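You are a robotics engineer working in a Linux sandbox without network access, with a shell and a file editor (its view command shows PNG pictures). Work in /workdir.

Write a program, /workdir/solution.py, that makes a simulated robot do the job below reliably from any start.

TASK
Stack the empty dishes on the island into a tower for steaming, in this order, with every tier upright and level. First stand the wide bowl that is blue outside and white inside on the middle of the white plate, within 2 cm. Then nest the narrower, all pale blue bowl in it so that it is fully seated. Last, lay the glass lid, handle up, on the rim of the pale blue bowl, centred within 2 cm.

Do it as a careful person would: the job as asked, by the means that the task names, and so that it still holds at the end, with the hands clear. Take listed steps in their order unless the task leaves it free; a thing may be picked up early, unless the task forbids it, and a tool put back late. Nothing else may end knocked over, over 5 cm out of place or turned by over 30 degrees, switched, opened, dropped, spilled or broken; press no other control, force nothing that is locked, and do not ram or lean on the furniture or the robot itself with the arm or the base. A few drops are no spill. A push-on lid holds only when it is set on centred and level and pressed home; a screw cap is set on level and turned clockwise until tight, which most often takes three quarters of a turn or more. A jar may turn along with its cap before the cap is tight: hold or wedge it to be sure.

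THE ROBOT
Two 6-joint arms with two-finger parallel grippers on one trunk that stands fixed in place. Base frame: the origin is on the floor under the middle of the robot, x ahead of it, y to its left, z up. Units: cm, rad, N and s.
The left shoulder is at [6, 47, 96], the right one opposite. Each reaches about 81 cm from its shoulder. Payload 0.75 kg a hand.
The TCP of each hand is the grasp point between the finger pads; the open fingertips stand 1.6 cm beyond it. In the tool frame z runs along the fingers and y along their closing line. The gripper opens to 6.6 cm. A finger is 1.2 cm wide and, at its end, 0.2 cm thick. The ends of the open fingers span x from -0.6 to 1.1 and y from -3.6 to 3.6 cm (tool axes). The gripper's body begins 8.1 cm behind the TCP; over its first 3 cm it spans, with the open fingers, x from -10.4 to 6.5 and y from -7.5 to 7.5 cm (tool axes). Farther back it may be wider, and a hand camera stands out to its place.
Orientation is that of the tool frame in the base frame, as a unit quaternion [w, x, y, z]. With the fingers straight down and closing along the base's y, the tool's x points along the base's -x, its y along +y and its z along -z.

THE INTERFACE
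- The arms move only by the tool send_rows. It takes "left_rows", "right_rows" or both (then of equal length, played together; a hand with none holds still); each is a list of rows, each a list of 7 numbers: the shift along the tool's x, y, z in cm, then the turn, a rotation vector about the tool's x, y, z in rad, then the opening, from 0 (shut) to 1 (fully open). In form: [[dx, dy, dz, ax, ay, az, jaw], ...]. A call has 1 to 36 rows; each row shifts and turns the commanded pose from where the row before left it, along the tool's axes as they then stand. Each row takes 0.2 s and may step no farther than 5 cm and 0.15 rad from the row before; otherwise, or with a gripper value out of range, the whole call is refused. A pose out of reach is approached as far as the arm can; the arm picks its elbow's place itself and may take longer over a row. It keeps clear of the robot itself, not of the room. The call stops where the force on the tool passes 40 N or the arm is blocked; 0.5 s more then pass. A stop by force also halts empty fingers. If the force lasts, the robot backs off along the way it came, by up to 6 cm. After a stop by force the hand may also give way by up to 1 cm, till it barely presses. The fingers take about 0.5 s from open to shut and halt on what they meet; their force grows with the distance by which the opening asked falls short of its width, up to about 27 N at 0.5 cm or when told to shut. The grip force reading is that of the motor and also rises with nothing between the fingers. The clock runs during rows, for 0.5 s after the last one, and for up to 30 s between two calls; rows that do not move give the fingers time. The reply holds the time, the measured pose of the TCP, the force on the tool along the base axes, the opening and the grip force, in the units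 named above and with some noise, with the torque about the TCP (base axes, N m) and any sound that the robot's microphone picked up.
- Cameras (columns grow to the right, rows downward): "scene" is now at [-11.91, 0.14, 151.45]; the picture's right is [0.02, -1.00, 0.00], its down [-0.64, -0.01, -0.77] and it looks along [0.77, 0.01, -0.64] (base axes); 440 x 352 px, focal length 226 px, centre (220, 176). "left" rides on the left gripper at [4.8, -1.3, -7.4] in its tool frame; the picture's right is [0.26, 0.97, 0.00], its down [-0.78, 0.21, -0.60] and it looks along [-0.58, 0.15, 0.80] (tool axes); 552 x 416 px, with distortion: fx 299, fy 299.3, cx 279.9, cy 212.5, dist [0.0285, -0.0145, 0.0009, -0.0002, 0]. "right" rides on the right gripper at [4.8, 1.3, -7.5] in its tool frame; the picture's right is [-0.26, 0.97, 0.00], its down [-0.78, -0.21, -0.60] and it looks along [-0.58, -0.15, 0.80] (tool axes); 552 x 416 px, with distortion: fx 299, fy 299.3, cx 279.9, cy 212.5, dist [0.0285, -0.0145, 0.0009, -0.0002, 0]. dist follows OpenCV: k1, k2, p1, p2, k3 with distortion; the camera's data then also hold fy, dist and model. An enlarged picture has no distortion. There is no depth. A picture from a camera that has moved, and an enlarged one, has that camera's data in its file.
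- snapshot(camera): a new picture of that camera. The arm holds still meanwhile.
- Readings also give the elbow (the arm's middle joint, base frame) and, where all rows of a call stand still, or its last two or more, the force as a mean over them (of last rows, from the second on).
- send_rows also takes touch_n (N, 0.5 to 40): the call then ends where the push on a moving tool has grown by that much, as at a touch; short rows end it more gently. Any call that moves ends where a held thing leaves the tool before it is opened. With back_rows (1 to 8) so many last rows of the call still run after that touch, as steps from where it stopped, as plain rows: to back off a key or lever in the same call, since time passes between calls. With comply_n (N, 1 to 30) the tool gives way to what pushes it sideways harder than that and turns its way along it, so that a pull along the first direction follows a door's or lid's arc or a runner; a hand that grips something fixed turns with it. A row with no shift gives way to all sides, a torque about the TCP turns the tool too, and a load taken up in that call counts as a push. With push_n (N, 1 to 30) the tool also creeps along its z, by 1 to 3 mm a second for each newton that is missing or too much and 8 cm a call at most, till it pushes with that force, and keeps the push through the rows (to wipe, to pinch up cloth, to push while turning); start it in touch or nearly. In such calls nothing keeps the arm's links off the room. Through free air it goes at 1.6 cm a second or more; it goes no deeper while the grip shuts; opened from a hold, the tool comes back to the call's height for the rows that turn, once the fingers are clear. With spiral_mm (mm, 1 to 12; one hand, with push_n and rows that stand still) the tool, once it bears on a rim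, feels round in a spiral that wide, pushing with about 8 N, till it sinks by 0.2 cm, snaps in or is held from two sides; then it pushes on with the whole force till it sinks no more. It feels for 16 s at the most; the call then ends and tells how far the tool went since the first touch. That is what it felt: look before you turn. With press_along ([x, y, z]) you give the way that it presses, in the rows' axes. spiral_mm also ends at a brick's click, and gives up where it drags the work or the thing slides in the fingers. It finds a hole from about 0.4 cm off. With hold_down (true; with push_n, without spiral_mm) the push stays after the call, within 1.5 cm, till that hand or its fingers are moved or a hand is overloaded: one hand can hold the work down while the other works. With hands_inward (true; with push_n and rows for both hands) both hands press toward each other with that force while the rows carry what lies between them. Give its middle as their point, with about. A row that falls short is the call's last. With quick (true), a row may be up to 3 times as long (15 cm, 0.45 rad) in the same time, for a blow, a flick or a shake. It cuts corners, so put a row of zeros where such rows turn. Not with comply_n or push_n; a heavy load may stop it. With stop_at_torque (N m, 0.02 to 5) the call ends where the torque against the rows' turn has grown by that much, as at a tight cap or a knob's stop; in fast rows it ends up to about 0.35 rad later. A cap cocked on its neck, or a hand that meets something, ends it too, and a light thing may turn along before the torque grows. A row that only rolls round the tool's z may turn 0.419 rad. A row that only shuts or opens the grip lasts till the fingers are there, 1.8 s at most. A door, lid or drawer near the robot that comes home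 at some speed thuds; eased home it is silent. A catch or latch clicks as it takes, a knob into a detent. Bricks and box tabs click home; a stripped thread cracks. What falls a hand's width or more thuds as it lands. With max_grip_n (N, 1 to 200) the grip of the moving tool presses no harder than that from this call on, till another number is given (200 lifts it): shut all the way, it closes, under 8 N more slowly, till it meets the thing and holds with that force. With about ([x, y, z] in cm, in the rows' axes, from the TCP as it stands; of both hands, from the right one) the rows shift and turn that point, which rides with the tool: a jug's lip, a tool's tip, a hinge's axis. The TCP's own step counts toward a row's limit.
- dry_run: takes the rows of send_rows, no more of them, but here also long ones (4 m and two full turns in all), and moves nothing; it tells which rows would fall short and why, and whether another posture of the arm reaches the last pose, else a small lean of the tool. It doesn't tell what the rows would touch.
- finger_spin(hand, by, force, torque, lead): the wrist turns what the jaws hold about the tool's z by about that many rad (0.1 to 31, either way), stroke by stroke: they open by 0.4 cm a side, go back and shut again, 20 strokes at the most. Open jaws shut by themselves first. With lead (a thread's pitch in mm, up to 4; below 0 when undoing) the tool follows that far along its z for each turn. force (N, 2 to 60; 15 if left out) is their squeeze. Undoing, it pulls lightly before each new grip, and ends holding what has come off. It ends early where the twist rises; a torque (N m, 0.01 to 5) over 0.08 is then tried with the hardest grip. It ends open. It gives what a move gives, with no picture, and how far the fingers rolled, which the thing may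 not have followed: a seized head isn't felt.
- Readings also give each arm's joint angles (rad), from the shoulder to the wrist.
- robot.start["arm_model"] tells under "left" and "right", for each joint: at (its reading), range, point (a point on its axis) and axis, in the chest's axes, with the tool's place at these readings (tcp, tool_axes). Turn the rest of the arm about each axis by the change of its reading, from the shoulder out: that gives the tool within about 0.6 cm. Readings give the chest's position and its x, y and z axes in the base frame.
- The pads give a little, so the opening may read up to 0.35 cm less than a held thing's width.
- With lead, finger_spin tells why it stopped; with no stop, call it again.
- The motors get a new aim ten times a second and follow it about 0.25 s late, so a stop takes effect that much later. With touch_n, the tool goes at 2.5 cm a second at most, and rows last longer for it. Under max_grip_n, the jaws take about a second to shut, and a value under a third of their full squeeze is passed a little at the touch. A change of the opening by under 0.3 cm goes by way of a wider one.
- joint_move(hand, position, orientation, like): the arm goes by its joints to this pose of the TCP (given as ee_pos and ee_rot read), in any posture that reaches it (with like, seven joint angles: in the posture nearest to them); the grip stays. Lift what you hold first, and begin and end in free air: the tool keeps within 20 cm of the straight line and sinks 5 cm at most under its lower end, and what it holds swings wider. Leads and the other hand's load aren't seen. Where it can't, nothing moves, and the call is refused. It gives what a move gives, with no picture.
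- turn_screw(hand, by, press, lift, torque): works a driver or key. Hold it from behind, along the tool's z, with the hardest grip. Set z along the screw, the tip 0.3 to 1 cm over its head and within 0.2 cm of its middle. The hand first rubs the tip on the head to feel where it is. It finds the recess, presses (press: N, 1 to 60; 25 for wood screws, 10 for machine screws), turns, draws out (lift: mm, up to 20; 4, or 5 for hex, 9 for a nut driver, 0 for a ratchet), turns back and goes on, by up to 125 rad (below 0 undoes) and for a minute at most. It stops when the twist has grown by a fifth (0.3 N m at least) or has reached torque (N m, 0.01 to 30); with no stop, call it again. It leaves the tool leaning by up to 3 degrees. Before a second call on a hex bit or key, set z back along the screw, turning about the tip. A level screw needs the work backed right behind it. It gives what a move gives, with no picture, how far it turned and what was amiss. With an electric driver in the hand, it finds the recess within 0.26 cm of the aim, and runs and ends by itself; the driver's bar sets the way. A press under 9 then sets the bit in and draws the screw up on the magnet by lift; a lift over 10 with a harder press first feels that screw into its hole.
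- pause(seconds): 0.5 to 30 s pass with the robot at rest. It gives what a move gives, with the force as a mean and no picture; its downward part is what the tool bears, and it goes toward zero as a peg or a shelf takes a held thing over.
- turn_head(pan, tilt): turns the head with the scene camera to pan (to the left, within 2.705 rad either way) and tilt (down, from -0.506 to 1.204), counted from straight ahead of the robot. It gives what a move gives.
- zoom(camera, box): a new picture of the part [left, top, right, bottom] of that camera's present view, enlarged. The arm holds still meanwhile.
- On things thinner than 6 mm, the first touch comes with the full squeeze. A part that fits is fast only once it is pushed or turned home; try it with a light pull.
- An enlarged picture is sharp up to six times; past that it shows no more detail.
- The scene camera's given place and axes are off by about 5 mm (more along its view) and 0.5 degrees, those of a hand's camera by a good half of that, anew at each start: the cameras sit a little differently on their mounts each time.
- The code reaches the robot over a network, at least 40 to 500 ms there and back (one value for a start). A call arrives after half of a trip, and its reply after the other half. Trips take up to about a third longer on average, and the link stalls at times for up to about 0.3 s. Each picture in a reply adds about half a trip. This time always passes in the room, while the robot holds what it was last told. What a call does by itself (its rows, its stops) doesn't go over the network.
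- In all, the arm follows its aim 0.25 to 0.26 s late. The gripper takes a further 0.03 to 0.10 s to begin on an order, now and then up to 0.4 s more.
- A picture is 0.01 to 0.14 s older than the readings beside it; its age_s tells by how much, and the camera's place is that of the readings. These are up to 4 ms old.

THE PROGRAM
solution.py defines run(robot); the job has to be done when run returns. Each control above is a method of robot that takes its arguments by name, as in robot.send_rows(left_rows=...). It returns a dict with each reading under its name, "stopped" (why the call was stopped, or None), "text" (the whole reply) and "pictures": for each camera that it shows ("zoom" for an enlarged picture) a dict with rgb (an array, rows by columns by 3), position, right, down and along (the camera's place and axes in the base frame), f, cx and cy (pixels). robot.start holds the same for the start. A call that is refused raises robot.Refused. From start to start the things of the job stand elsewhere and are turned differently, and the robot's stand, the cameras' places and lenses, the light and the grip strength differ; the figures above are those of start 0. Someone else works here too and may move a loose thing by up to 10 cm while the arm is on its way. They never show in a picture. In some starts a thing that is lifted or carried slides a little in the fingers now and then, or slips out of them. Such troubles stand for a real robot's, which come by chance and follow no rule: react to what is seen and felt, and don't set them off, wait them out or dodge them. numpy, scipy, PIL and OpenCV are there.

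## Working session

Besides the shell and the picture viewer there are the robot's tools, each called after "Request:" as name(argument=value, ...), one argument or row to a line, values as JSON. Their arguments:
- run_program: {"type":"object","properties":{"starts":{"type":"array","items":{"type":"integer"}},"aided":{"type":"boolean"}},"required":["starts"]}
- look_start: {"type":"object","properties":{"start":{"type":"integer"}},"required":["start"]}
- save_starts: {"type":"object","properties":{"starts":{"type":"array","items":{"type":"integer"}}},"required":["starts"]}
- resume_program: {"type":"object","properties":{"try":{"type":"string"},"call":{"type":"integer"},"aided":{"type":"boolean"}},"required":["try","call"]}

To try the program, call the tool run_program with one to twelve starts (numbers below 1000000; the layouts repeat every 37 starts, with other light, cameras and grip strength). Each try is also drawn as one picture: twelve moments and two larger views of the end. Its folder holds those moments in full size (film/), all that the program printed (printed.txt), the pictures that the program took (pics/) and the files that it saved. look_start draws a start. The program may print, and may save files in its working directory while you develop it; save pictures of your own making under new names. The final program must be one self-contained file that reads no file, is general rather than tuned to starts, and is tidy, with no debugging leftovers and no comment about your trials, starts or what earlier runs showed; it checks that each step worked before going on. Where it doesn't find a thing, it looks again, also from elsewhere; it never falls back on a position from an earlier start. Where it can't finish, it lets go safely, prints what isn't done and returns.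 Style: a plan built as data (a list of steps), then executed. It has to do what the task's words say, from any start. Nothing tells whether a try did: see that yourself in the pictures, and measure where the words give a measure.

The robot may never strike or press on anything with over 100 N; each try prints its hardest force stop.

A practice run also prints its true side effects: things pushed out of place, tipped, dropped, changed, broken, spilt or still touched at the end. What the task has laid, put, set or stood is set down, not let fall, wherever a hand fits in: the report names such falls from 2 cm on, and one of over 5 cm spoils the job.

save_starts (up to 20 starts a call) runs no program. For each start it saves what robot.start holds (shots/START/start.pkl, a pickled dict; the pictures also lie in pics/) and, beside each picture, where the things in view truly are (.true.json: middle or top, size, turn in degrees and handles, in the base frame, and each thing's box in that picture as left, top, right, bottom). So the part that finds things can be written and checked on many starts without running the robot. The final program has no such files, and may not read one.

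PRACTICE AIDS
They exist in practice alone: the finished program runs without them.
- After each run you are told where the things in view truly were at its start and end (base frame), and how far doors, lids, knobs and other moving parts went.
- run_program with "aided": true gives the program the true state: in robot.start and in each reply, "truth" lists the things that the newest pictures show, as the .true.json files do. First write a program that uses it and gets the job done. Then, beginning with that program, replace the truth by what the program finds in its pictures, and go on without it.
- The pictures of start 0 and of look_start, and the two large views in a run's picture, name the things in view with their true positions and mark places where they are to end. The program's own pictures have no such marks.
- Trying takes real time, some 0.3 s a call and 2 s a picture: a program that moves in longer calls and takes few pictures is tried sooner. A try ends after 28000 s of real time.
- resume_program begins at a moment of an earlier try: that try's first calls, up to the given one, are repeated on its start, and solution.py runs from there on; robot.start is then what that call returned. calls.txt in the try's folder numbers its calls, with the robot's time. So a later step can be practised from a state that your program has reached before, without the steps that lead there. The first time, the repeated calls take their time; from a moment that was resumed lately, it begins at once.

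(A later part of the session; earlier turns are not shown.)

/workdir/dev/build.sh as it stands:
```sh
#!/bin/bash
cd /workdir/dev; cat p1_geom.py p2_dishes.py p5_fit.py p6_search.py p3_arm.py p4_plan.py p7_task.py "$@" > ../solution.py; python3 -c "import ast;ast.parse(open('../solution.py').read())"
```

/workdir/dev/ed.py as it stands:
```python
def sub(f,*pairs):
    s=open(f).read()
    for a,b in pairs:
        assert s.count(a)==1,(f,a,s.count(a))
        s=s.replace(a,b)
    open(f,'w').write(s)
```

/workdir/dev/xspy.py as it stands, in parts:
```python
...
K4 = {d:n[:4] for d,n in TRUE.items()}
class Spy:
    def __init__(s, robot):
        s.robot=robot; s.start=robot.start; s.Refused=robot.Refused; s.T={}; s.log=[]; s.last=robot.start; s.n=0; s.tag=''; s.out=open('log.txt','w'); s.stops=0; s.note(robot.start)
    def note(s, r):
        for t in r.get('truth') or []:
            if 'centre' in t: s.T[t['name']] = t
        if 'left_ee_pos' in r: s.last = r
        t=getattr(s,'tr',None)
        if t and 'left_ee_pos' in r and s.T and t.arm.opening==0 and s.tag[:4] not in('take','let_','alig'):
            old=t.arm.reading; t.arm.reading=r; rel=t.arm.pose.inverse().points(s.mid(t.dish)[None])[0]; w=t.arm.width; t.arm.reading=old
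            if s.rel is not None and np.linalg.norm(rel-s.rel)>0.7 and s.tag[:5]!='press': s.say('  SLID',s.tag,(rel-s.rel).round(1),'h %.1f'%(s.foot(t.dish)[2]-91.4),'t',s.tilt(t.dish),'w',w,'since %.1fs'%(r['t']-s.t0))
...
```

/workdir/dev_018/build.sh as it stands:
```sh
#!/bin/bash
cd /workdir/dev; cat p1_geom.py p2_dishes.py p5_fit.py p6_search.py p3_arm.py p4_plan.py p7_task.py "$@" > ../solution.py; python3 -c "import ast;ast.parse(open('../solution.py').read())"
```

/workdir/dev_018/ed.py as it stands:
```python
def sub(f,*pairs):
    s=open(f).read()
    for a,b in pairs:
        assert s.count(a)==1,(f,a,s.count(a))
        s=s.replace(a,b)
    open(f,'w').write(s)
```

```bash
cd /workdir/dev; cat p6_search.py p3_arm.py p4_plan.py
```

```text
# ---------------------------------------------------------------------------- searching the counter

CELL = 0.25


class CounterMap:
    """The counter as seen from above, put together from views that share one eye."""

    def __init__(self, views):
        self.views, self.eye = views, views[0].eye
        x, y = np.mgrid[10:100:CELL, -75:75:CELL]
        self.grid = np.dstack([x, y, np.full_like(x, COUNTER_Z)])
        self.rgb = np.zeros(self.grid.shape, np.float32)
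        for view in views:
            held = view.holds(self.grid)
            self.rgb[held] = (160 * sample(view.rgb, view.pixels(self.grid)) / view.stone)[held]

    def candidates(self, dish):
        """Poses on the counter at which a ring like the dish's rim and its colours show, the clearest first."""
        radius, height = max(dish.shells[0])
        scale = (self.eye[2] - COUNTER_Z) / (self.eye[2] - COUNTER_Z - height)
        xx, xy, yy = np.moveaxis(gradient_squares(self.rgb), -1, 0)
        v, u = np.mgrid[-52:53, -52:53]
        twice = 2 * np.arctan2(v, u)
        score = -1.0
        for stretch in (0.97, 1.0, 1.03):
            band = np.exp(-0.3 * (np.hypot(u, v) - radius * scale * stretch / CELL) ** 2)
            score = np.maximum(score, sum(cv2.filter2D(part / (xx + yy + 6.0), -1, band * wave / band.sum())
                                          for part, wave in ((xx - yy, np.cos(twice)), (2 * xy, np.sin(twice)))))
        peaks = (score == cv2.dilate(score, np.ones((13, 13)))) & (score > 0.15)
        spots = self.grid[peaks][np.argsort(-score[peaks])[:25]]
        poses = [upright(flat(self.eye + (spot - self.eye) / scale) + COUNTER_Z * UP) for spot in spots]
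        return [pose for pose in poses if any(looks_like(view, dish, pose) for view in self.views)]

    def free_spots(self, radius):
        """Places, 1 cm apart, with bare stone all round them out to a radius."""
        grain = graininess(self.rgb)
        colour = cv2.blur(self.rgb, (11, 11))
        stone = ((grain > 0.3 * np.percentile(grain, 90)) & (colour.mean(2) > 70)
                 & (np.ptp(colour, axis=2) < 0.25 * colour.mean(2)))
        room = cv2.distanceTransform(np.pad(stone, 1).astype(np.uint8), cv2.DIST_L2, 5)[1:-1, 1:-1] * CELL
        return self.grid[::4, ::4][room[::4, ::4] > radius]


class HeadCamera:
    """The scene camera, which enlarges what it is asked to look at."""

    def __init__(self, robot):
        self.robot = robot
        self.picture = robot.start["pictures"]["scene"]
        self.shift = np.zeros(3)

    def view_of(self, picture):
        return View(picture, camera_pose(picture).shifted(self.shift))

    @property
    def eye(self):
        return self.shift + self.picture["position"]

    def face(self, point):
        way = point - self.eye
        self.robot.turn_head(pan=float(azimuth_of(way)), tilt=float(min(np.arctan2(-way[2], gap(way, 0)), 1.2)))
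        self.picture = self.robot.snapshot(camera="scene")["pictures"]["scene"]

    def look(self, point, half_width=16.0):
        """An enlarged view round a point; the head turns if that lies at the picture's edge."""
        if not self.view_of(self.picture).holds(point + circle(10.0, 0.0, 8)).all():
            self.face(point)
        whole = self.view_of(self.picture)
        half = whole.size * np.clip(half_width * whole.f / whole.depth(point) / whole.size[0], 1 / 12, 1 / 2)
        middle = np.clip(whole.pixels(point), half, whole.size - half)
        reply = self.robot.zoom(camera="scene", box=np.r_[middle - half, middle + half].tolist())
        return self.view_of(reply["pictures"]["zoom"])

    def map(self, y=0.0):
        return CounterMap([self.look(np.array([50.0, y + side, COUNTER_Z + 3]), 40.0) for side in (24, -24)])


# ---------------------------------------------------------------------------- the arms

FULL_OPENING = 6.6
CRUISE_Z = COUNTER_Z + 18.0    # an empty hand travels above this height
EASY_REACH = 55.5              # with the wrist farther from the shoulder, friction may read as a stopping force
EASY_BEND = 0.82               # the elbow's bend at that reach

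# Standard deviations of the six joint zeros and the shoulder's place, and of a dish's place and tilt seen from the hand.
FIRST_DOUBT = np.r_[np.radians([1.0, 0.5, 0.5, 2.0, 1.2, 2.5]), 0.7, 0.7, 0.5]
DRIFT = np.r_[np.radians([0.1, 0.2, 0.2, 0.3, 0.3, 0.3]), 0.3, 0.3, 0.2]
SIGHT_NOISE = np.array([0.15, 0.15, 0.15, 0.014, 0.014])


def play(q):
    """How far each joint trails its command; the shoulder trails more the farther out the arm is."""
    outreach = (np.cos(q[1]) + np.cos(q[1] + q[2])) / 2
    return np.radians([0.15, 0.65 + 0.65 * outreach ** 2, 0.45, 0.24, 0.3, 0.2])


def hand_balls(opening):
    """The gripper as balls (x, y, z, radius) in the tool frame."""
    balls = [(0, 0, -12.5, 3.8), (0, 0, -16, 3.8), (0, 0, -20, 4.0), (-7.8, 0, -10.8, 3.2), (-4.5, 0, -12.5, 2.2),
             (5.3, 0, -8.2, 2.0)]
    for side in (-1, 1):
        balls += [(0, side * 2.2, -10, 3.0), (0, side * 5.6, -9.8, 2.4)]
        balls += [(0.2, side * (opening / 2 + 0.75 * r), z, r)
                  for z, r in ((1.0, 0.6), (0.0, 0.7), (-1.3, 1.0), (-3.0, 1.4), (-5.0, 1.9), (-7.0, 2.2))]
    return np.array(balls, float)


class Arm:
    """One arm: its kinematics, and moves that make up for the play and the zero errors of its joints."""

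    def __init__(self, robot, side):
        self.robot, self.side = robot, side
        self.reading = robot.start
        model = robot.start["arm_model"][side]
        shoulder, elbow, wrist = (np.array(model["point"][i]) for i in (1, 3, 5))
        self.shoulder = shoulder + robot.start["chest position"]
        self.upper, self.fore = np.linalg.norm(elbow - shoulder), np.linalg.norm(wrist - elbow)
        self.hand = np.linalg.norm(model["tcp"] - wrist)

        tcp = Pose(np.array(robot.start[side + "_ee_pos"], float),
                   Rotation.from_quat(np.roll(robot.start[side + "_ee_rot"], -1)).as_matrix())
        self.camera = tcp.inverse() @ camera_pose(robot.start["pictures"][side])
        self.zero = self.joints(tcp) - self.motor_angles
        self.bias = np.zeros(6)
        self.doubt = np.diag(FIRST_DOUBT ** 2)
        self.lead = np.zeros(6)
        self.sticky = False
        self.opening = FULL_OPENING
        self.home = self.forward(np.array([0.15 * np.sign(shoulder[1]), 1.75, -1.35, 0.0, 1.6, 0.0]))

    @property
    def motor_angles(self):
        mirror = -np.sign(self.shoulder[1])
        return np.delete(self.reading[self.side + "_joint angles"], 2) * [mirror, -1, -1, mirror, 1, mirror]

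    @property
    def angles(self):
        return self.motor_angles + self.zero + self.bias

    @property
    def pose(self):
        return self.forward(self.angles)

    @property
    def width(self):
        return self.reading[self.side + "_width"]

    def wrist(self, pose):
        """Place of the wrist for a TCP pose, from the shoulder."""
        return pose.p - self.hand * pose.R[..., 2] - self.shoulder

    def forward(self, q):
        """TCP pose for joints (azimuth, upper arm's elevation, elbow bend, roll, pitch, roll)."""
        fore = heading(q[..., 0], q[..., 1] + q[..., 2])
        R = axes_from(heading(q[..., 0] + np.pi / 2), fore) @ Rotation.from_euler("ZYZ", q[..., 3:]).as_matrix()
        elbow = self.shoulder + self.upper * heading(q[..., 0], q[..., 1])
        return Pose(elbow + self.fore * fore + self.hand * R[..., 2], R)

    def joints(self, pose):
        """The elbow-up joints for a TCP pose; one out of reach gives a straight arm."""
        w = self.wrist(pose)
        azimuth = azimuth_of(w)
        cos_bend = ((w ** 2).sum(-1) - self.upper ** 2 - self.fore ** 2) / (2 * self.upper * self.fore)
        bend = -np.arccos(np.clip(cos_bend, -1, 1))
        rise = (np.arctan2(w[..., 2], gap(w, 0))
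                - np.arctan2(self.fore * np.sin(bend), self.upper + self.fore * np.cos(bend)))
        W = np.swapaxes(axes_from(heading(azimuth + np.pi / 2), heading(azimuth, rise + bend)), -1, -2) @ pose.R
        return np.stack([azimuth, rise, bend, np.arctan2(W[..., 1, 2], W[..., 0, 2]),
                         np.arccos(np.clip(W[..., 2, 2], -1, 1)), np.arctan2(W[..., 2, 1], -W[..., 2, 0])], -1)

    def strain(self, pose, least_bend=0.2):
        """How awkward a TCP pose is; infinite where the arm cannot take it."""
        _, rise, bend, roll, pitch, spin = np.moveaxis(np.abs(self.joints(pose)), -1, 0)
        fits = ((bend > least_bend) & (bend < 2.6) & (rise < 2.6)
                & (roll < 2.2) & (pitch > 0.15) & (pitch < 2.1) & (spin < 2.8))
        cost = (8 * np.maximum(0.75 - bend, 0) ** 2 + 8 * np.maximum(0.63 - bend, 0)
                + 2 * np.maximum(0.45 - pitch, 0) + 0.1 * roll + 0.05 * spin)
        return np.where(fits, cost, np.inf)

    def balls(self, pose, opening):
        """Middles and radii of the balls that make up the gripper and the forearm."""
        hand = hand_balls(opening)
        q = self.joints(pose)
        fore = heading(q[..., 0], q[..., 1] + q[..., 2])[..., None, :]
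        forearm = (self.shoulder + self.wrist(pose))[..., None, :] - np.arange(4.0, self.fore, 4.0)[:, None] * fore
        return (np.concatenate([pose.points(hand[:, :3]), forearm], -2),
                np.concatenate([hand[:, 3], np.full(forearm.shape[-2], 3.6)]))

    def lowest(self, pose):
        """Height of the gripper's lowest point."""
        hand = hand_balls(FULL_OPENING)
        return (pose.points(hand[:, :3])[..., 2] - hand[:, 3]).min(-1)

    def raised(self, pose, by):
        """A TCP pose shifted upward by a vector, and drawn in so that a nearly straight arm stretches no more."""
        reach = np.maximum(np.linalg.norm(self.wrist(pose), axis=-1) + 0.1, EASY_REACH)
        wrist = self.wrist(pose) + by
        excess = gap(wrist, 0) - np.sqrt(np.maximum(reach ** 2 - wrist[..., 2] ** 2, 0))
        return pose.shifted(by - np.maximum(excess, 0)[..., None] * unit(flat(wrist)))

    def view(self):
        picture = self.robot.zoom(camera=self.side, box=[0, 0, *self.robot.start["pictures"][self.side]["rgb"].shape[1::-1]])
        return View(picture["pictures"]["zoom"], self.pose @ self.camera)

    def calibrate(self, seen, known, height):
        """Corrects the joints' zeros and the shoulder's place, so that a dish `seen` from the hand is where it is `known`."""
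        in_tool = self.pose.inverse() @ seen

        def miss(change):
            dish = self.forward(self.angles + change[:6]).shifted(change[6:]) @ in_tool
            return np.r_[dish.above(height) - known.above(height), (dish.R - known.R)[:2, 2]]

        slopes = np.transpose([miss(1e-4 * d) - miss(np.zeros(9)) for d in np.eye(9)]) / 1e-4
        doubt = self.doubt + np.diag(DRIFT ** 2)
        gain = doubt @ slopes.T @ np.linalg.inv(slopes @ doubt @ slopes.T + np.diag(SIGHT_NOISE ** 2))
        change = -gain @ miss(np.zeros(9))
        self.bias, self.shoulder = self.bias + change[:6], self.shoulder + change[6:]
        self.doubt = doubt - gain @ slopes @ doubt

    def send(self, rows):
        """Plays rows of shift and turn; False if the robot stopped them."""
        rows = [[*map(float, row), self.opening / FULL_OPENING] for row in rows]
        for first in range(0, len(rows), 36):
            self.reading = self.robot.send_rows(**{self.side + "_rows": rows[first:first + 36]})
            if self.reading["stopped"]:
                self.lead = np.zeros(6)
                self.sticky |= "force" in self.reading["stopped"]
                return False
        return True

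    def in_turn(self, last, q):
        """Aims that turn shoulder and elbow in turn, the rising one first, and ease off so that their friction never adds up."""
        self.lead[1:3] = 0.0
        count = int(np.abs(q - last)[1:3].max() / 0.035) + 1
        aims = []
        for start in np.linspace(last, q, count, endpoint=False):
            step = (q - last) / count
            aim = start + self.lead + step * [1, 0, 0, 1, 1, 1]
            aims.append(aim)
            for joint in 1 + np.argsort(-step[1:3]):
                way = step * np.eye(6)[joint]
                push = np.sign(way) * play(q)
                aims += [aim + way / 2 + push, aim + way + push, aim + way + push, aim + way]
                aim = aim + way
        return aims

    def follow(self, path, pressing):
        """Runs through joint positions, each joint commanded ahead by its play in the way it goes."""
        aims = [path[0] + self.lead]
        for last, q in zip(path, path[1:]):
            self.lead = np.clip(self.lead + 10 * (q - last), -play(q), play(q))
            aims += self.in_turn(last, q) if self.sticky and self.opening == 0 and -q[2] < EASY_BEND else [q + self.lead]
        poses = self.forward(np.array(aims) - self.bias)
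        rows = []
        for i in range(1, len(aims)):
            step = poses[i - 1].inverse() @ poses[i]
            count = int(max(np.linalg.norm(step.p) / 4.5, np.linalg.norm(turn_vector(step.R)) / 0.14)) + 1
            rows += [np.r_[step.p, turn_vector(step.R)] / count] * count
        if not self.send(rows):
            return False
        if pressing:
            self.lead = aims[-1] - self.angles
        return True

    def path(self, start, goal, step, straight):
        """Joint positions between two TCP poses, about `step` apart."""
        length = max(np.linalg.norm(goal.p - start.p), 30 * np.linalg.norm(turn_vector(goal.R @ start.R.T)))
        shares = np.linspace(0, 1, int(length / 12) + 2 if straight else 2)
        knots = self.joints(start.toward(goal, shares))
        count = int(max(length, 20 * np.abs(np.diff(knots, axis=0)).sum(0).max()) / step) + 1
        return np.stack([np.interp(np.linspace(0, 1, count + 1), shares, joint) for joint in knots.T], 1)

    def move(self, goal, step=1.5, straight=True, pressing=False):
        """Moves the TCP to a pose, taking up the move again after a stop. False if it does not get there."""
        return any(self.follow(self.path(self.pose, goal, step, straight), pressing) for _ in range(6))

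    def reach(self, goal, step=1.5, within=0.2):
        """Moves straight to a pose and corrects what is missing."""
        for _ in range(4):
            if not self.move(goal, step) or np.linalg.norm(self.pose.p - goal.p) < within:
                break
        return np.linalg.norm(self.pose.p - goal.p) < 1.5

    def travel(self, goal):
        """Takes the empty hand to a pose, up and over all that stands on the counter."""
        for extra in (1.0, 4.0, 8.0, 12.0):
            out, over = (self.raised(pose, max(CRUISE_Z + extra - self.lowest(pose), 0) * UP)
                         for pose in (self.pose, goal))
            if self.lowest(self.forward(self.path(out, over, 3.5, False))).min() > CRUISE_Z:
                break
        return ((self.lowest(self.pose) > CRUISE_Z + extra - 1 or self.move(out, 2.0))
                and self.move(over, 3.5, straight=False) and self.reach(goal, 2.0, within=1.0))

    def rest(self):
        self.send(np.zeros((3, 6)))

    def open_to(self, opening):
        self.opening = opening
        self.rest()


# ---------------------------------------------------------------------------- choosing grips and ways

YAWS = np.radians(np.arange(-180, 180, 10.0))
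STANDOFF = 5.5                 # how far above its grip the hand waits
HEADROOM = 2.8                 # how high a carried dish passes over others


def grip_pose(dish, lean, flip):
    """TCP pose in the dish's frame: on the wall below the rim or on the knob, leaning about the closing line."""
    radius, height = dish.pinch
    fingers = np.cos(lean) * heading(0.0, -dish.flare - np.pi / 2) + np.sin(lean) * np.array([0.0, 1.0, 0.0])
    beyond = dish.bite / np.cos(lean) - 1.6 if dish.bite else 0.0
    return Pose([radius, 0.0, height] + beyond * fingers, axes_from(flip * heading(0.0, -dish.flare), fingers))


def way_out(dish, pose):
    """Direction along the gripped wall in which the fingers leave a dish at a pose."""
    return pose.R @ heading(0.0, np.pi / 2 - dish.flare)


def clearance(middles, radii, others):
    """Least distance of balls from the counter and from the dishes that stand in `others`."""
    room = middles[..., 2] - COUNTER_Z
    for dish, pose in others.items():
        for radius, height in dish.bulk:
            beside, above = gap(middles, pose.p) - radius, middles[..., 2] - pose.p[2] - height
            room = np.minimum(room, np.hypot(np.maximum(beside, 0), np.maximum(above, 0)))
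    return (room - radii).min(-1)


def body_clearance(arm, pose, opening, others):
    """Clearance of the gripper and the forearm, but for the fingers' ends."""
    middles, radii = arm.balls(pose, opening)
    return clearance(middles[..., radii > 1.2, :], radii[radii > 1.2], others)


def station_cost(arm, dish, grip, poses, opening, others, eye, sight, least_bend=0.4, least_room=0.25):
    """Cost of holding a dish by a grip at each of some poses; `sight` weighs how much the arm hides it from the eye."""
    tcp = poses @ grip
    room = body_clearance(arm, tcp, opening, others)
    rim = poses.p + circle(*dish.bulk[0], 36)
    cost = (0.7 * arm.strain(tcp, least_bend) + 0.3 * arm.strain(arm.raised(tcp, 10 * UP)) + 0.3 * np.maximum(3.0 - room, 0)
            + sight * hidden(rim, eye, *arm.balls(tcp, opening)).mean(-1))
    return np.where(room > least_room, cost, np.inf)


def carry_height(dish, start, end, others):
    """Height of the foot at which a dish passes over all that stands along its way."""
    way = np.linspace(start, end, 30)
    tops = [pose.p[2] + height for other, pose in others.items() for radius, height in other.bulk
            if gap(way, pose.p).min() < radius + dish.radius + 3.5]
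    return max(tops + [start[2], end[2]]) + HEADROOM


@dataclass
class Carry:
    """A way to take a dish from one pose to another with one arm."""
    cost: float
    arm: Arm
    grip: Pose
    start: Pose
    end: Pose
    height: float

    def passable(self, others):
        a, b = (self.arm.raised(pose @ self.grip, (self.height - pose.p[2]) * UP) for pose in (self.start, self.end))
        way = a.toward(b, np.linspace(0, 1, 16))
        return (np.isfinite(self.arm.strain(way)).all() and np.abs(np.diff(self.arm.joints(way), axis=0)).max() < 0.5
                and body_clearance(self.arm, way, 2.0, others).min() > 2.0)


def plan_carry(arms, dish, start, end, others, eye):
    """The easiest Carry between two poses of a dish, whatever their yaw, or None."""
    height = carry_height(dish, start.p, end.p, others)
    lowest = max(start.p[2], end.p[2]) + HEADROOM
    most, sag, flips = (70, 0.5, (1,)) if dish is LID else (60, 2.0, (1, -1))
    options = []
    for arm in arms:
        for lean in np.radians(np.arange(-most, most + 1, 5)):
            for flip in flips:
                grip = grip_pose(dish, lean, flip)
                taking = station_cost(arm, dish, grip, start.spun(YAWS), dish.wide_open, others, eye, 1.0)
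                putting = station_cost(arm, dish, grip, end.spun(YAWS), dish.loose, others, eye, 2.0)
                total = taking[:, None] + putting + 0.15 * np.abs(wrapped(YAWS[:, None] - YAWS)) + sag * lean ** 2
                i, j = np.unravel_index(total.argmin(), total.shape)
                options += [Carry(total[i, j] + 0.05 * (height + extra - lowest), arm, grip, start.spun(YAWS[i]),
                                  end.spun(YAWS[j]), height + extra) for extra in (0.0, 3.0) if np.isfinite(total[i, j])]
    return next((carry for carry in sorted(options, key=lambda c: c.cost) if carry.passable(others)), None)


def look_pose(arm, middle, R, distance):
    """TCP pose with the axes R that puts a point, at a distance from the hand's camera, into the free part of its picture."""
    return Pose(middle - R @ (arm.camera.p + distance * arm.camera.R @ unit(np.array([0.0, -0.2, 1.0]))), R)


def outward_axes(arm, point):
    """Tool axes with the fingers down and a little away from the shoulder, toward a point."""
    azimuth = azimuth_of(point - arm.shoulder)
    return axes_from(heading(azimuth + np.pi / 2), heading(azimuth, 0.45 - np.pi / 2))


def plan_looks(arm, dish, tcp, where):
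    """TCP poses from which the hand's camera sees the whole dish, those most like the pose `tcp` first."""
    middle, rim = where[dish].above(dish.height / 2), where[dish].points(circle(*dish.bulk[0], 24))
    options = []
    for share in np.linspace(0, 1, 6):
        R = tcp.toward(Pose(tcp.p, outward_axes(arm, middle)), share).R
        for distance in (23.0, 27.0, 32.0, 38.0):
            pose = look_pose(arm, middle, R, distance)
            eye = (pose @ arm.camera).p
            steepness = unit(eye - middle)[2]
            covered = sum(walled_off(rim, eye, other.shells, where[other]).mean() for other in where if other is not dish)
            cost = (arm.strain(pose, 0.5) + share + 0.04 * distance + 3 * covered
                    + 6 * max(0.42 - steepness, 0) + 2 * max(steepness - 0.8, 0))
            if np.isfinite(cost) and clearance(*arm.balls(pose, FULL_OPENING), where) > 3.5:
                options.append((cost, pose))
    return [pose for _, pose in sorted(options, key=lambda option: option[0])]
```

```bash
cd /workdir/dev; cat p7_task.py; cat brief.py
```

```text
# ---------------------------------------------------------------------------- keeping track of the dishes

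CLEAR = 0.55                   # support at which a fit is believed
CLEAR_COVERED = 0.42           # the same for a dish under others
LEVEL = np.radians(4.0)

# How far a dish may be from a guess: shifted in x, y, z and tilted about x, y.
RESTING = (1.3, 1.3, 0.0, 0.06, 0.06)
ASKEW = (2.0, 2.0, 1.5, 0.25, 0.25)
HELD = (0.8, 0.8, 0.6, 0.13, 0.13)
FROM_HAND = (1.0, 1.0, 0.8, 0.07, 0.07)


class Mishap(Exception):
    """Something did not go as planned."""


def expect(condition, otherwise):
    if not condition:
        raise Mishap(otherwise)


class Kitchen:
    """The arms, the head camera and where the dishes were last seen."""

    def __init__(self, robot):
        self.arms = [Arm(robot, "left"), Arm(robot, "right")]
        self.head = HeadCamera(robot)
        self.where = {}

    def others(self, dish):
        return {other: pose for other, pose in self.where.items() if other is not dish}

    def load_on(self, dish):
        """The dishes that rest in or on a dish, from the bottom up."""
        return [other for other in DISHES[DISHES.index(dish) + 1:] if dish in self.where and other in self.where
                and gap(self.where[other].p, self.where[dish].p) < dish.radius - 2]

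    def resting(self, dish, point):
        """The upright pose of a dish over a point, on the counter or on the lower tiers that are there."""
        heights = [pose.p[2] + other.seat for other, pose in self.where.items()
                   if other in DISHES[:DISHES.index(dish)] and gap(pose.p, point) < other.radius - 2]
        return upright(flat(point) + max(heights, default=COUNTER_Z) * UP)

    def fit(self, view, dish, guess, spread, pivot=None):
        """Fits a dish to a view, and once more if it lies far from the guess."""
        middles, radii = map(np.concatenate, zip(*(arm.balls(arm.pose, arm.width) for arm in self.arms)))
        apart = np.linalg.norm(middles - view.eye, axis=1) > radii + 1.5
        covers = (middles[apart], radii[apart]), self.others(dish).items()
        fit = fit_dish(view, dish, guess, spread, pivot, *covers)
        if np.linalg.norm(fit.pose.p - guess.p) > 1.0 or fit.support < CLEAR:
            fit = max(fit, fit_dish(view, dish, fit.pose, spread, pivot, *covers), key=lambda f: f.support)
        return fit

    def confirm(self, dish, guess, view=None):
        """Looks for a resting dish near a guess and notes its pose; False if it is not there."""
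        view = view or self.head.look(guess.above(dish.height / 2))
        fit = self.fit(view, dish, self.resting(dish, guess.p), RESTING)
        if self.load_on(dish):
            found = fit.support > CLEAR_COVERED
        else:
            if fit.support < CLEAR + 0.1 or fit.pose.tilt > LEVEL:
                askew = self.fit(view, dish, guess, ASKEW, guess.above(dish.height / 2))
                fit = askew if askew.support > fit.support + 0.05 else fit
            found = fit.support > CLEAR and looks_like(view, dish, fit.pose, self.others(dish).items())
        if found:
            self.where[dish] = fit.pose if fit.pose.tilt > LEVEL else self.squared(dish, fit.pose)
        return found

    def squared(self, dish, pose):
        """The upright resting pose with the same middle of the rim."""
        return self.resting(dish, pose.above(dish.bulk[0][1]))

    def viewpoints(self):
        """Maps of the counter, each from somewhere else, with the view to confirm finds in (None: the head's)."""
        for y in (0.0, 25.0, -25.0):
            if y:
                self.head.face(np.array([50.0, y, COUNTER_Z]))
            yield self.head.map(y), None
        self.head.face(np.array([50.0, 0.0, COUNTER_Z]))
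        for arm in self.arms:
            for y in (0.6, 0.1):
                middle = np.array([52.0, y * arm.shoulder[1], COUNTER_Z])
                arrived = arm.travel(look_pose(arm, middle, outward_axes(arm, middle), 48.0))
                view = arm.view()
                arm.travel(arm.home)
                if arrived:
                    yield CounterMap([view]), view

    def take_stock(self):
        """Finds every dish again where it was, or else searches for it."""
        for dish in [dish for dish in DISHES if dish in self.where and not self.confirm(dish, self.where[dish])]:
            del self.where[dish]
        viewpoints = self.viewpoints()
        while missing := [dish for dish in DISHES if dish not in self.where]:
            counter, view = next(viewpoints, (None, None))
            expect(counter, "cannot find the " + " or the ".join(dish.name for dish in missing) + " standing upright")
            for dish in missing:
                stacked = [self.resting(dish, pose.p) for pose in self.where.values()]
                any(self.confirm(dish, guess) or view and self.confirm(dish, guess, view)
                    for guess in counter.candidates(dish)[:3] + stacked)

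    def level_head(self):
        """Corrects the head camera's given height by how large the dishes on the counter look."""
        fits = [self.fit(self.head.look(pose.above(dish.height / 2)), dish, pose, (1.5, 1.5, 1.5, 0, 0))
                for dish, pose in self.where.items()]
        rises = [fit.pose.p[2] - pose.p[2] for fit, pose in zip(fits, self.where.values()) if fit.support > CLEAR]
        self.head.shift -= np.mean(rises or [0.0]) * UP

    def plan(self, dish, start, end, arms=None):
        return plan_carry(arms or self.arms, dish, start, end, self.others(dish), self.head.eye)

    def plan_aside(self, dish, end):
        """The easiest Carry to a bare spot of the counter from which the dish can go on to `end`, and both ways' cost."""
        spots = [spot for spot in self.head.map().free_spots(dish.radius + 1.5)
                 if all(gap(spot, pose.p) > other.radius + dish.radius_below(other.height) + 2.5
                        for other, pose in self.others(dish).items())]
        tried, best = [], (None, np.inf)
        for spot in sorted(spots, key=lambda spot: max(gap(spot, arm.shoulder) for arm in self.arms)):
            if len(tried) < 8 and all(gap(spot, other) > 3.5 for other in tried):
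                tried.append(spot)
                there = self.plan(dish, self.where[dish], upright(spot))
                on = there and self.plan(dish, upright(spot), end)
                if on and there.cost + on.cost < best[1]:
                    best = there, there.cost + on.cost
        return best


# ---------------------------------------------------------------------------- moving one dish

class Transfer:
    """Takes a dish along a Carry, onto a base or (without one) onto the counter, and watches it on the way."""

    def __init__(self, kitchen, dish, carry, base, fussy):
        self.kitchen, self.dish, self.carry, self.base, self.fussy = kitchen, dish, carry, base, fussy
        self.arm, self.where = carry.arm, kitchen.where
        self.grip = carry.grip
        self.offset = np.zeros(3)

    def run(self):
        try:
            for step in (self.align, self.take, self.try_hold, self.lift, self.bring, self.set_down):
                step()
        except Mishap as mishap:
            print(f"{self.dish.name}: {mishap}")
            if self.holding:
                self.put_back()
        self.let_go()

    @property
    def holding(self):
        return self.arm.opening == 0 and self.arm.width > 0.1

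    @property
    def held(self):
        """Pose of the dish in the hand."""
        return self.arm.pose @ self.grip.inverse()

    def check_unmoved(self, allowed):
        """Makes sure that the dish still stands where the hand is going, and follows it if it has shifted a little."""
        was = self.where[self.dish]
        fit = self.kitchen.fit(self.kitchen.head.look(was.above(self.dish.height / 2)), self.dish, was, (1, 1, 0, 0, 0))
        if fit.count > 60:
            expect(fit.support > CLEAR and gap(fit.pose.p, was.p) < allowed, "it has been moved")
            self.where[self.dish] = fit.pose
            self.carry.start = Pose(fit.pose.p, self.carry.start.R)

    def align(self):
        """Looks at the dish from the hand, to learn where the hand truly is."""
        arm, dish = self.arm, self.dish
        for look in plan_looks(arm, dish, self.carry.start @ self.grip, self.where)[:9:3]:
            expect(arm.travel(look), "the arm was stopped on its way")
            view = arm.view()
            self.check_unmoved(0.5)
            seen = self.kitchen.fit(view, dish, self.where[dish], FROM_HAND, arm.pose.p)
            if seen.support > CLEAR + 0.05:
                arm.calibrate(seen.pose, self.where[dish], dish.pinch[1])
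                self.carry = self.kitchen.plan(dish, self.where[dish], self.carry.end, [arm]) or self.carry
                self.grip = self.carry.grip
                return
        raise Mishap("the hand's camera does not see it")

    def take(self):
        arm = self.arm

        def above(distance):
            return arm.raised(self.carry.start @ self.grip, distance * way_out(self.dish, self.carry.start))

        arm.opening = self.dish.wide_open
        expect(arm.travel(above(STANDOFF)) and arm.reach(above(STANDOFF), within=0.4), "the hand cannot get above it")
        self.check_unmoved(1.0)
        expect(arm.move(above(1.5), 0.8) and arm.reach(above(0.0), 0.6), "the fingers cannot get round it")
        self.check_unmoved(1.2)
        arm.reach(above(0.0), 0.6)
        arm.open_to(0.0)
        expect(self.dish.width[0] < arm.width < self.dish.width[1], "the fingers have no proper hold of it")

    def go(self, tcp, step, within=0.3):
        """Moves the held dish."""
        arrived = self.arm.reach(tcp, step, within)
        if self.holding:
            self.where[self.dish] = self.held
        expect(self.holding, "it slipped out of the fingers")
        expect(arrived, "the arm was stopped while carrying it")

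    def watch(self, lower=0.0):
        """Measures how the dish sits in the fingers, and again while that keeps changing."""
        kitchen, dish = self.kitchen, self.dish
        for _ in range(4):
            guess = self.held
            view = kitchen.head.look(guess.above(dish.height / 2) - lower * UP)
            fit = kitchen.fit(view, dish, guess, HELD, self.arm.pose.p)
            if fit.support < CLEAR + 0.2:
                fit = max(fit, kitchen.fit(view, dish, guess, ASKEW, self.arm.pose.p), key=lambda f: f.support)
            if fit.support > CLEAR:
                self.where[dish] = fit.pose
                self.grip = fit.pose.inverse() @ self.arm.pose
                if np.linalg.norm(fit.pose.p - guess.p) < 1.0:
                    break
            elif fit.count < 60:
                break
            self.arm.rest()
        expect(fit.support > CLEAR or fit.count < 60, "it is not in the hand as it should be")
        return view

    def watch_base(self, view):
        """Follows the base; the tiers above the wide bowl move with that."""
        tier = WIDE if self.base is PALE else self.base
        was = self.where[tier]
        fit = self.kitchen.fit(view, tier, was, (1, 1, 0, 0, 0))
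        if fit.count > 30:
            expect(fit.support > CLEAR_COVERED and gap(fit.pose.p, was.p) < 3, f"the {tier.name} has been moved")
            for dish in {tier, self.base}:
                self.where[dish] = self.where[dish].shifted(fit.pose.p - was.p)

    def aim(self, pose):
        """TCP pose that brings the dish to a pose, or to one as near to it in yaw and tilt as the arm reaches."""
        yaws = np.linspace(-0.7, 0.7, 15)
        tilt = self.held.R @ self.held.levelled().R.T
        for share in (0.0, 0.35, 0.7, 1.0):
            poses = Pose(pose.p, turn(share * turn_vector(tilt)) @ pose.R).spun(yaws)
            cost = 2 * np.abs(yaws) + station_cost(self.arm, self.dish, self.grip, poses, self.dish.loose,
                                                   self.kitchen.others(self.dish), self.kitchen.head.eye, 1.0, 0.22, -0.7)
            if np.isfinite(cost.min()):
                return (poses @ self.grip)[cost.argmin()]
        raise Mishap("its place is out of reach")

    @property
    def seat(self):
        """Where the foot is to stand."""
        return self.where[self.base].above(self.base.seat) if self.base else self.carry.end.p

    def over_seat(self, height):
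        return self.arm.raised(self.aim(Pose(self.seat - self.offset, self.carry.end.R)), height * UP)

    def try_hold(self):
        """Lifts the dish a little, and checks that it has not slid toward the fingertips."""
        self.go(self.arm.raised(self.arm.pose, 3.5 * UP), 0.8, within=1.0)
        self.watch()
        slid = self.grip.above(1.0)[2] - self.carry.grip.above(1.0)[2]
        expect(slid < 1.0 or not self.fussy, "it has slid in the fingers")

    def lift(self):
        """Raises the dish to its carrying height, turning the hand so that it hangs level."""
        for _ in range(2):
            tilt = self.held.tilt
            level = Pose(self.arm.pose.p, (self.held.levelled() @ self.grip).R)
            if not np.isfinite(self.arm.strain(level)):
                level = self.arm.pose
            foot = (level @ self.grip.inverse()).p
            self.go(self.arm.raised(level, max(self.carry.height - foot[2], 0) * UP), 1.0, within=0.6)
            if tilt < 2 * LEVEL:
                break
            self.watch()

    def bring(self):
        """Carries the dish to just above its place."""
        height = self.carry.height - self.seat[2]
        self.go(self.over_seat(height), 1.5, within=0.6)
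        for _ in range(3):
            view = self.watch(lower=height / 2)
            if self.base:
                self.watch_base(view)
            tcp = self.over_seat(height)
            if np.linalg.norm((tcp @ self.grip.inverse()).p - self.held.p) < 0.8:
                break
            self.go(tcp, 1.0, within=0.4)

    def press(self):
        """Lowers the dish until it bears on its seat."""
        seated = self.over_seat(0.0)
        for depth in (0.3, 0.9, 1.5, 2.1):
            height = self.arm.pose.p[2]
            self.arm.move(seated.shifted(-depth * UP), 0.4, pressing=True)
            if depth > 0.3 and height - self.arm.pose.p[2] < 0.25 or self.arm.pose.p[2] < seated.p[2] - 0.9:
                break

    def set_down(self):
        """Stands the dish on its seat, and once more if it comes to stand off the middle."""
        for _ in range(3):
            self.go(self.over_seat(1.8), 0.8)
            self.watch()
            self.go(self.over_seat(1.5), 0.6, within=0.2)
            self.press()
            self.where[self.dish] = down = self.held.shifted((self.seat - self.held.p) * UP)
            fit = self.kitchen.fit(self.kitchen.head.look(down.above(self.dish.height / 2)), self.dish, down,
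                                   (0.8, 0.8, 0.0, 0.08, 0.08))
            miss = flat(fit.pose.p - self.seat)
            if not (self.holding and self.base and fit.support > CLEAR and np.linalg.norm(miss) > 0.8):
                break
            self.offset += 0.7 * miss

    def put_back(self):
        """Returns the held dish to where it came from; failing that, lowers it where it is."""
        self.base, self.carry.end, self.offset = None, self.carry.start, np.zeros(3)
        try:
            if gap(self.held.p, self.seat) > 3.0:
                self.lift()
                self.bring()
            self.set_down()
        except Mishap:
            if self.holding:
                drop = self.held.p[2] - self.kitchen.resting(self.dish, self.held.p).p[2]
                self.arm.move(self.arm.pose.shifted(-(drop + 0.5) * UP), 0.5, pressing=True)

    def let_go(self):
        """Eases off, opens the fingers, draws them out along the wall and parks the arm."""
        arm = self.arm
        if arm.opening == 0:
            arm.move(arm.pose)
            arm.open_to(self.dish.loose)
        start, out = arm.pose, way_out(self.dish, self.held.levelled())
        for distance in (1.5, 3.5, STANDOFF):
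            arm.move(arm.raised(start, distance * out), 0.7)
        arm.opening = FULL_OPENING
        expect(arm.travel(arm.home), f"the {arm.side} arm cannot be parked")


# ---------------------------------------------------------------------------- the job

ATTEMPTS = 9


def park_arms(kitchen):
    for arm in kitchen.arms:
        expect(arm.travel(arm.home), f"the {arm.side} arm cannot be parked")


def find_dishes(kitchen):
    kitchen.take_stock()
    kitchen.level_head()
    kitchen.take_stock()


def sits(kitchen, dish, base, within):
    pose = kitchen.where[dish]
    return gap(pose.p, kitchen.where[base].p) < within and pose.tilt < LEVEL


def stack(kitchen, dish, base):
    """Sets a dish on its base, by way of the counter and the other hand where one arm does not reach both."""
    for attempt in range(ATTEMPTS + 1):
        fussy = attempt < ATTEMPTS - 3
        if sits(kitchen, dish, base, 1.2 if fussy and not kitchen.load_on(dish) else 1.7):
            return
        expect(attempt < ATTEMPTS, f"the {dish.name} does not come to sit level and centred on the {base.name}")
        in_the_way = [other for other in kitchen.load_on(base) + kitchen.load_on(dish) if other is not dish]
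        moved = max(in_the_way, key=DISHES.index, default=dish)
        end = kitchen.resting(moved, kitchen.where[base].p)
        carry = None if in_the_way else kitchen.plan(dish, kitchen.where[dish], end)
        aside, cost = kitchen.plan_aside(moved, end) if carry is None or carry.cost > 3.0 else (None, np.inf)
        if carry and carry.cost < cost + 0.3:
            Transfer(kitchen, dish, carry, base, fussy).run()
        else:
            expect(aside, f"no arm can take the {moved.name} where it has to go")
            Transfer(kitchen, moved, aside, None, fussy).run()
        kitchen.take_stock()


TIERS = ((WIDE, PLATE), (PALE, WIDE), (LID, PALE))


def check_tower(kitchen):
    """Rebuilds the tower from any tier that has shifted since it was set."""
    for dish, base in TIERS:
        if not sits(kitchen, dish, base, 1.7):
            stack(kitchen, dish, base)


PLAN = [
    ("park the arms", park_arms),
    ("find the dishes", find_dishes),
    ("stand the wide bowl on the plate", stack, WIDE, PLATE),
    ("nest the pale bowl in the wide bowl", stack, PALE, WIDE),
    ("lay the lid on the pale bowl", stack, LID, PALE),
    ("check the tower", check_tower),
]


def run(robot):
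    kitchen = Kitchen(robot)
    for number, (title, step, *dishes) in enumerate(PLAN):
        try:
            step(kitchen, *dishes)
        except (Mishap, robot.Refused) as trouble:
            print(f"Stopped: {trouble}. Not done: {', '.join(title for title, *_ in PLAN[number:])}.")
            return
        print("Done:", title)
import sys,glob,re,collections
for d in sorted(sum([glob.glob('/workdir/runs/'+g) for g in sys.argv[1:]],[])):
    try: L=open(d+'/log.txt').read().split('\n')
    except Exception: continue
    print('==',d.split('/')[-1]); stops=collections.Counter(); cur=''
    for l in L:
        w=l.split()
        if len(w)<3: continue
        k=w[2]
        if k=='STOP': stops[w[3]]+=1
        elif k=='align': cur='%s %s %s lean%s b%s'%(w[0],w[3],w[4][0],w[8],w[10])
        elif k=='take': cur+=' |w%s mv%s'%(w[5],re.search(r'moved (\[.*?\] t\S*)',l)[1].replace('  ',' '))
        elif k=='try_hold': cur+=' |slid%s'%re.search(r'slid (\S+)',l)[1]
        elif k=='END':
            P=[[float(x) for x in m.split()] for m in re.findall(r'\[(.*?)\]',l)]; import math
            if P[0][0]==P[0][0]: print('  END',w[0],w[1],'off',[round(math.dist(P[i][:2],P[i-1][:2]),1) for i in (1,2,3)],'z',[p[2] for p in P[1:]],re.findall(r'\]t(\S+)',l))
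        elif k=='lift': cur+=' |w%s sag%s'%(w[5],re.search(r'sag (\S+)',l)[1])
        elif k in('set_down','let_go'):
            cur+=' |%s %s'%(k[0],re.search(r'true-seat (\[.*?\] t\S*)',l)[1].replace('  ',' '))
            if k=='let_go': print(' ',cur); cur=''
        elif k=='>>' and w[3]!='Done:': print(' ',w[0],l[l.index('>>'):][:330])
        elif k=='STOCK':
            n=len(l.split('|')[1].split())
            if n>4 and int(w[0])>20: print('  stock',w[0],l.split('|')[1][:160])
        elif k in('CRASH','TEXT','SLID'): print(' ',l[:250])
    if stops: print('  stops',dict(stops))
```

```bash
cd /workdir/dev; python3 - <<'E'
from ed import sub
sub('xspy.py',("class Spy:\n","class Spy:\n    tr=None; rel=None; t0=0\n"))
E
./build.sh xspy.py; ls ../runs | tail -8
```

```text
021_start38
022_start38
023_start26
023_start38
023_start40
023_start42
023_start45
023_start47
```

Request:
run_program(
  starts=[38],
  aided=true,
)

```text
start 38: the program ran to its end; ended at 1240 s after 564 calls; force stops 26, the hardest at 40 N; side effects: none; picture: runs/024_start38/film.png
truly, at the start (base frame, cm): cereal bowl middle [47.4, -14.6, 94.8], turned -172.0 degrees; side plate middle [66.9, 10.3, 92.4], turned 4.0 degrees; pale blue serving bowl middle [53.0, 28.6, 95.6], turned -90.0 degrees; spare bowl top [47.4, -14.6, 92.2], turned -172.0 degrees; saucepan lid middle [69.0, -11.4, 94.3], turned -90.0 degrees; vent key middle [43.1, -25.2, 92.0], slid to -0.0 (shut 0.0, open 0.2)
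truly, at the end (base frame, cm): cereal bowl middle [67.4, 10.1, 95.4], turned -141.0 degrees; side plate middle [67.0, 10.4, 92.4], turned 3.0 degrees; pale blue serving bowl middle [67.4, 9.9, 97.0], turned 77.0 degrees; spare bowl top [67.4, 10.1, 92.8], turned -141.0 degrees; saucepan lid middle [67.1, 10.1, 104.1], turned 46.0 degrees; skillet middle [53.3, -52.4, 100.5], turned 100.0 degrees; near burner grate middle [56.8, -52.1, 94.1], turned -90.0 degrees
truly, parts that move: vent key slides from 0 (shut) to 2 (open) mm: -0 at the start, -0 to -0 on the way, -0 at the end; island spoon drawer slides from 0 (shut) to 360 (open) mm: 0 at the start, 0 to 0 on the way, 0 at the end; downdraft vent slides from 0 (shut) to 200 (open) mm: -0 at the start, -0 to -0 on the way, -0 at the end; island utensil drawer slides from 0 (shut) to 360 (open) mm: 0 at the start, 0 to 0 on the way, 0 at the end
```

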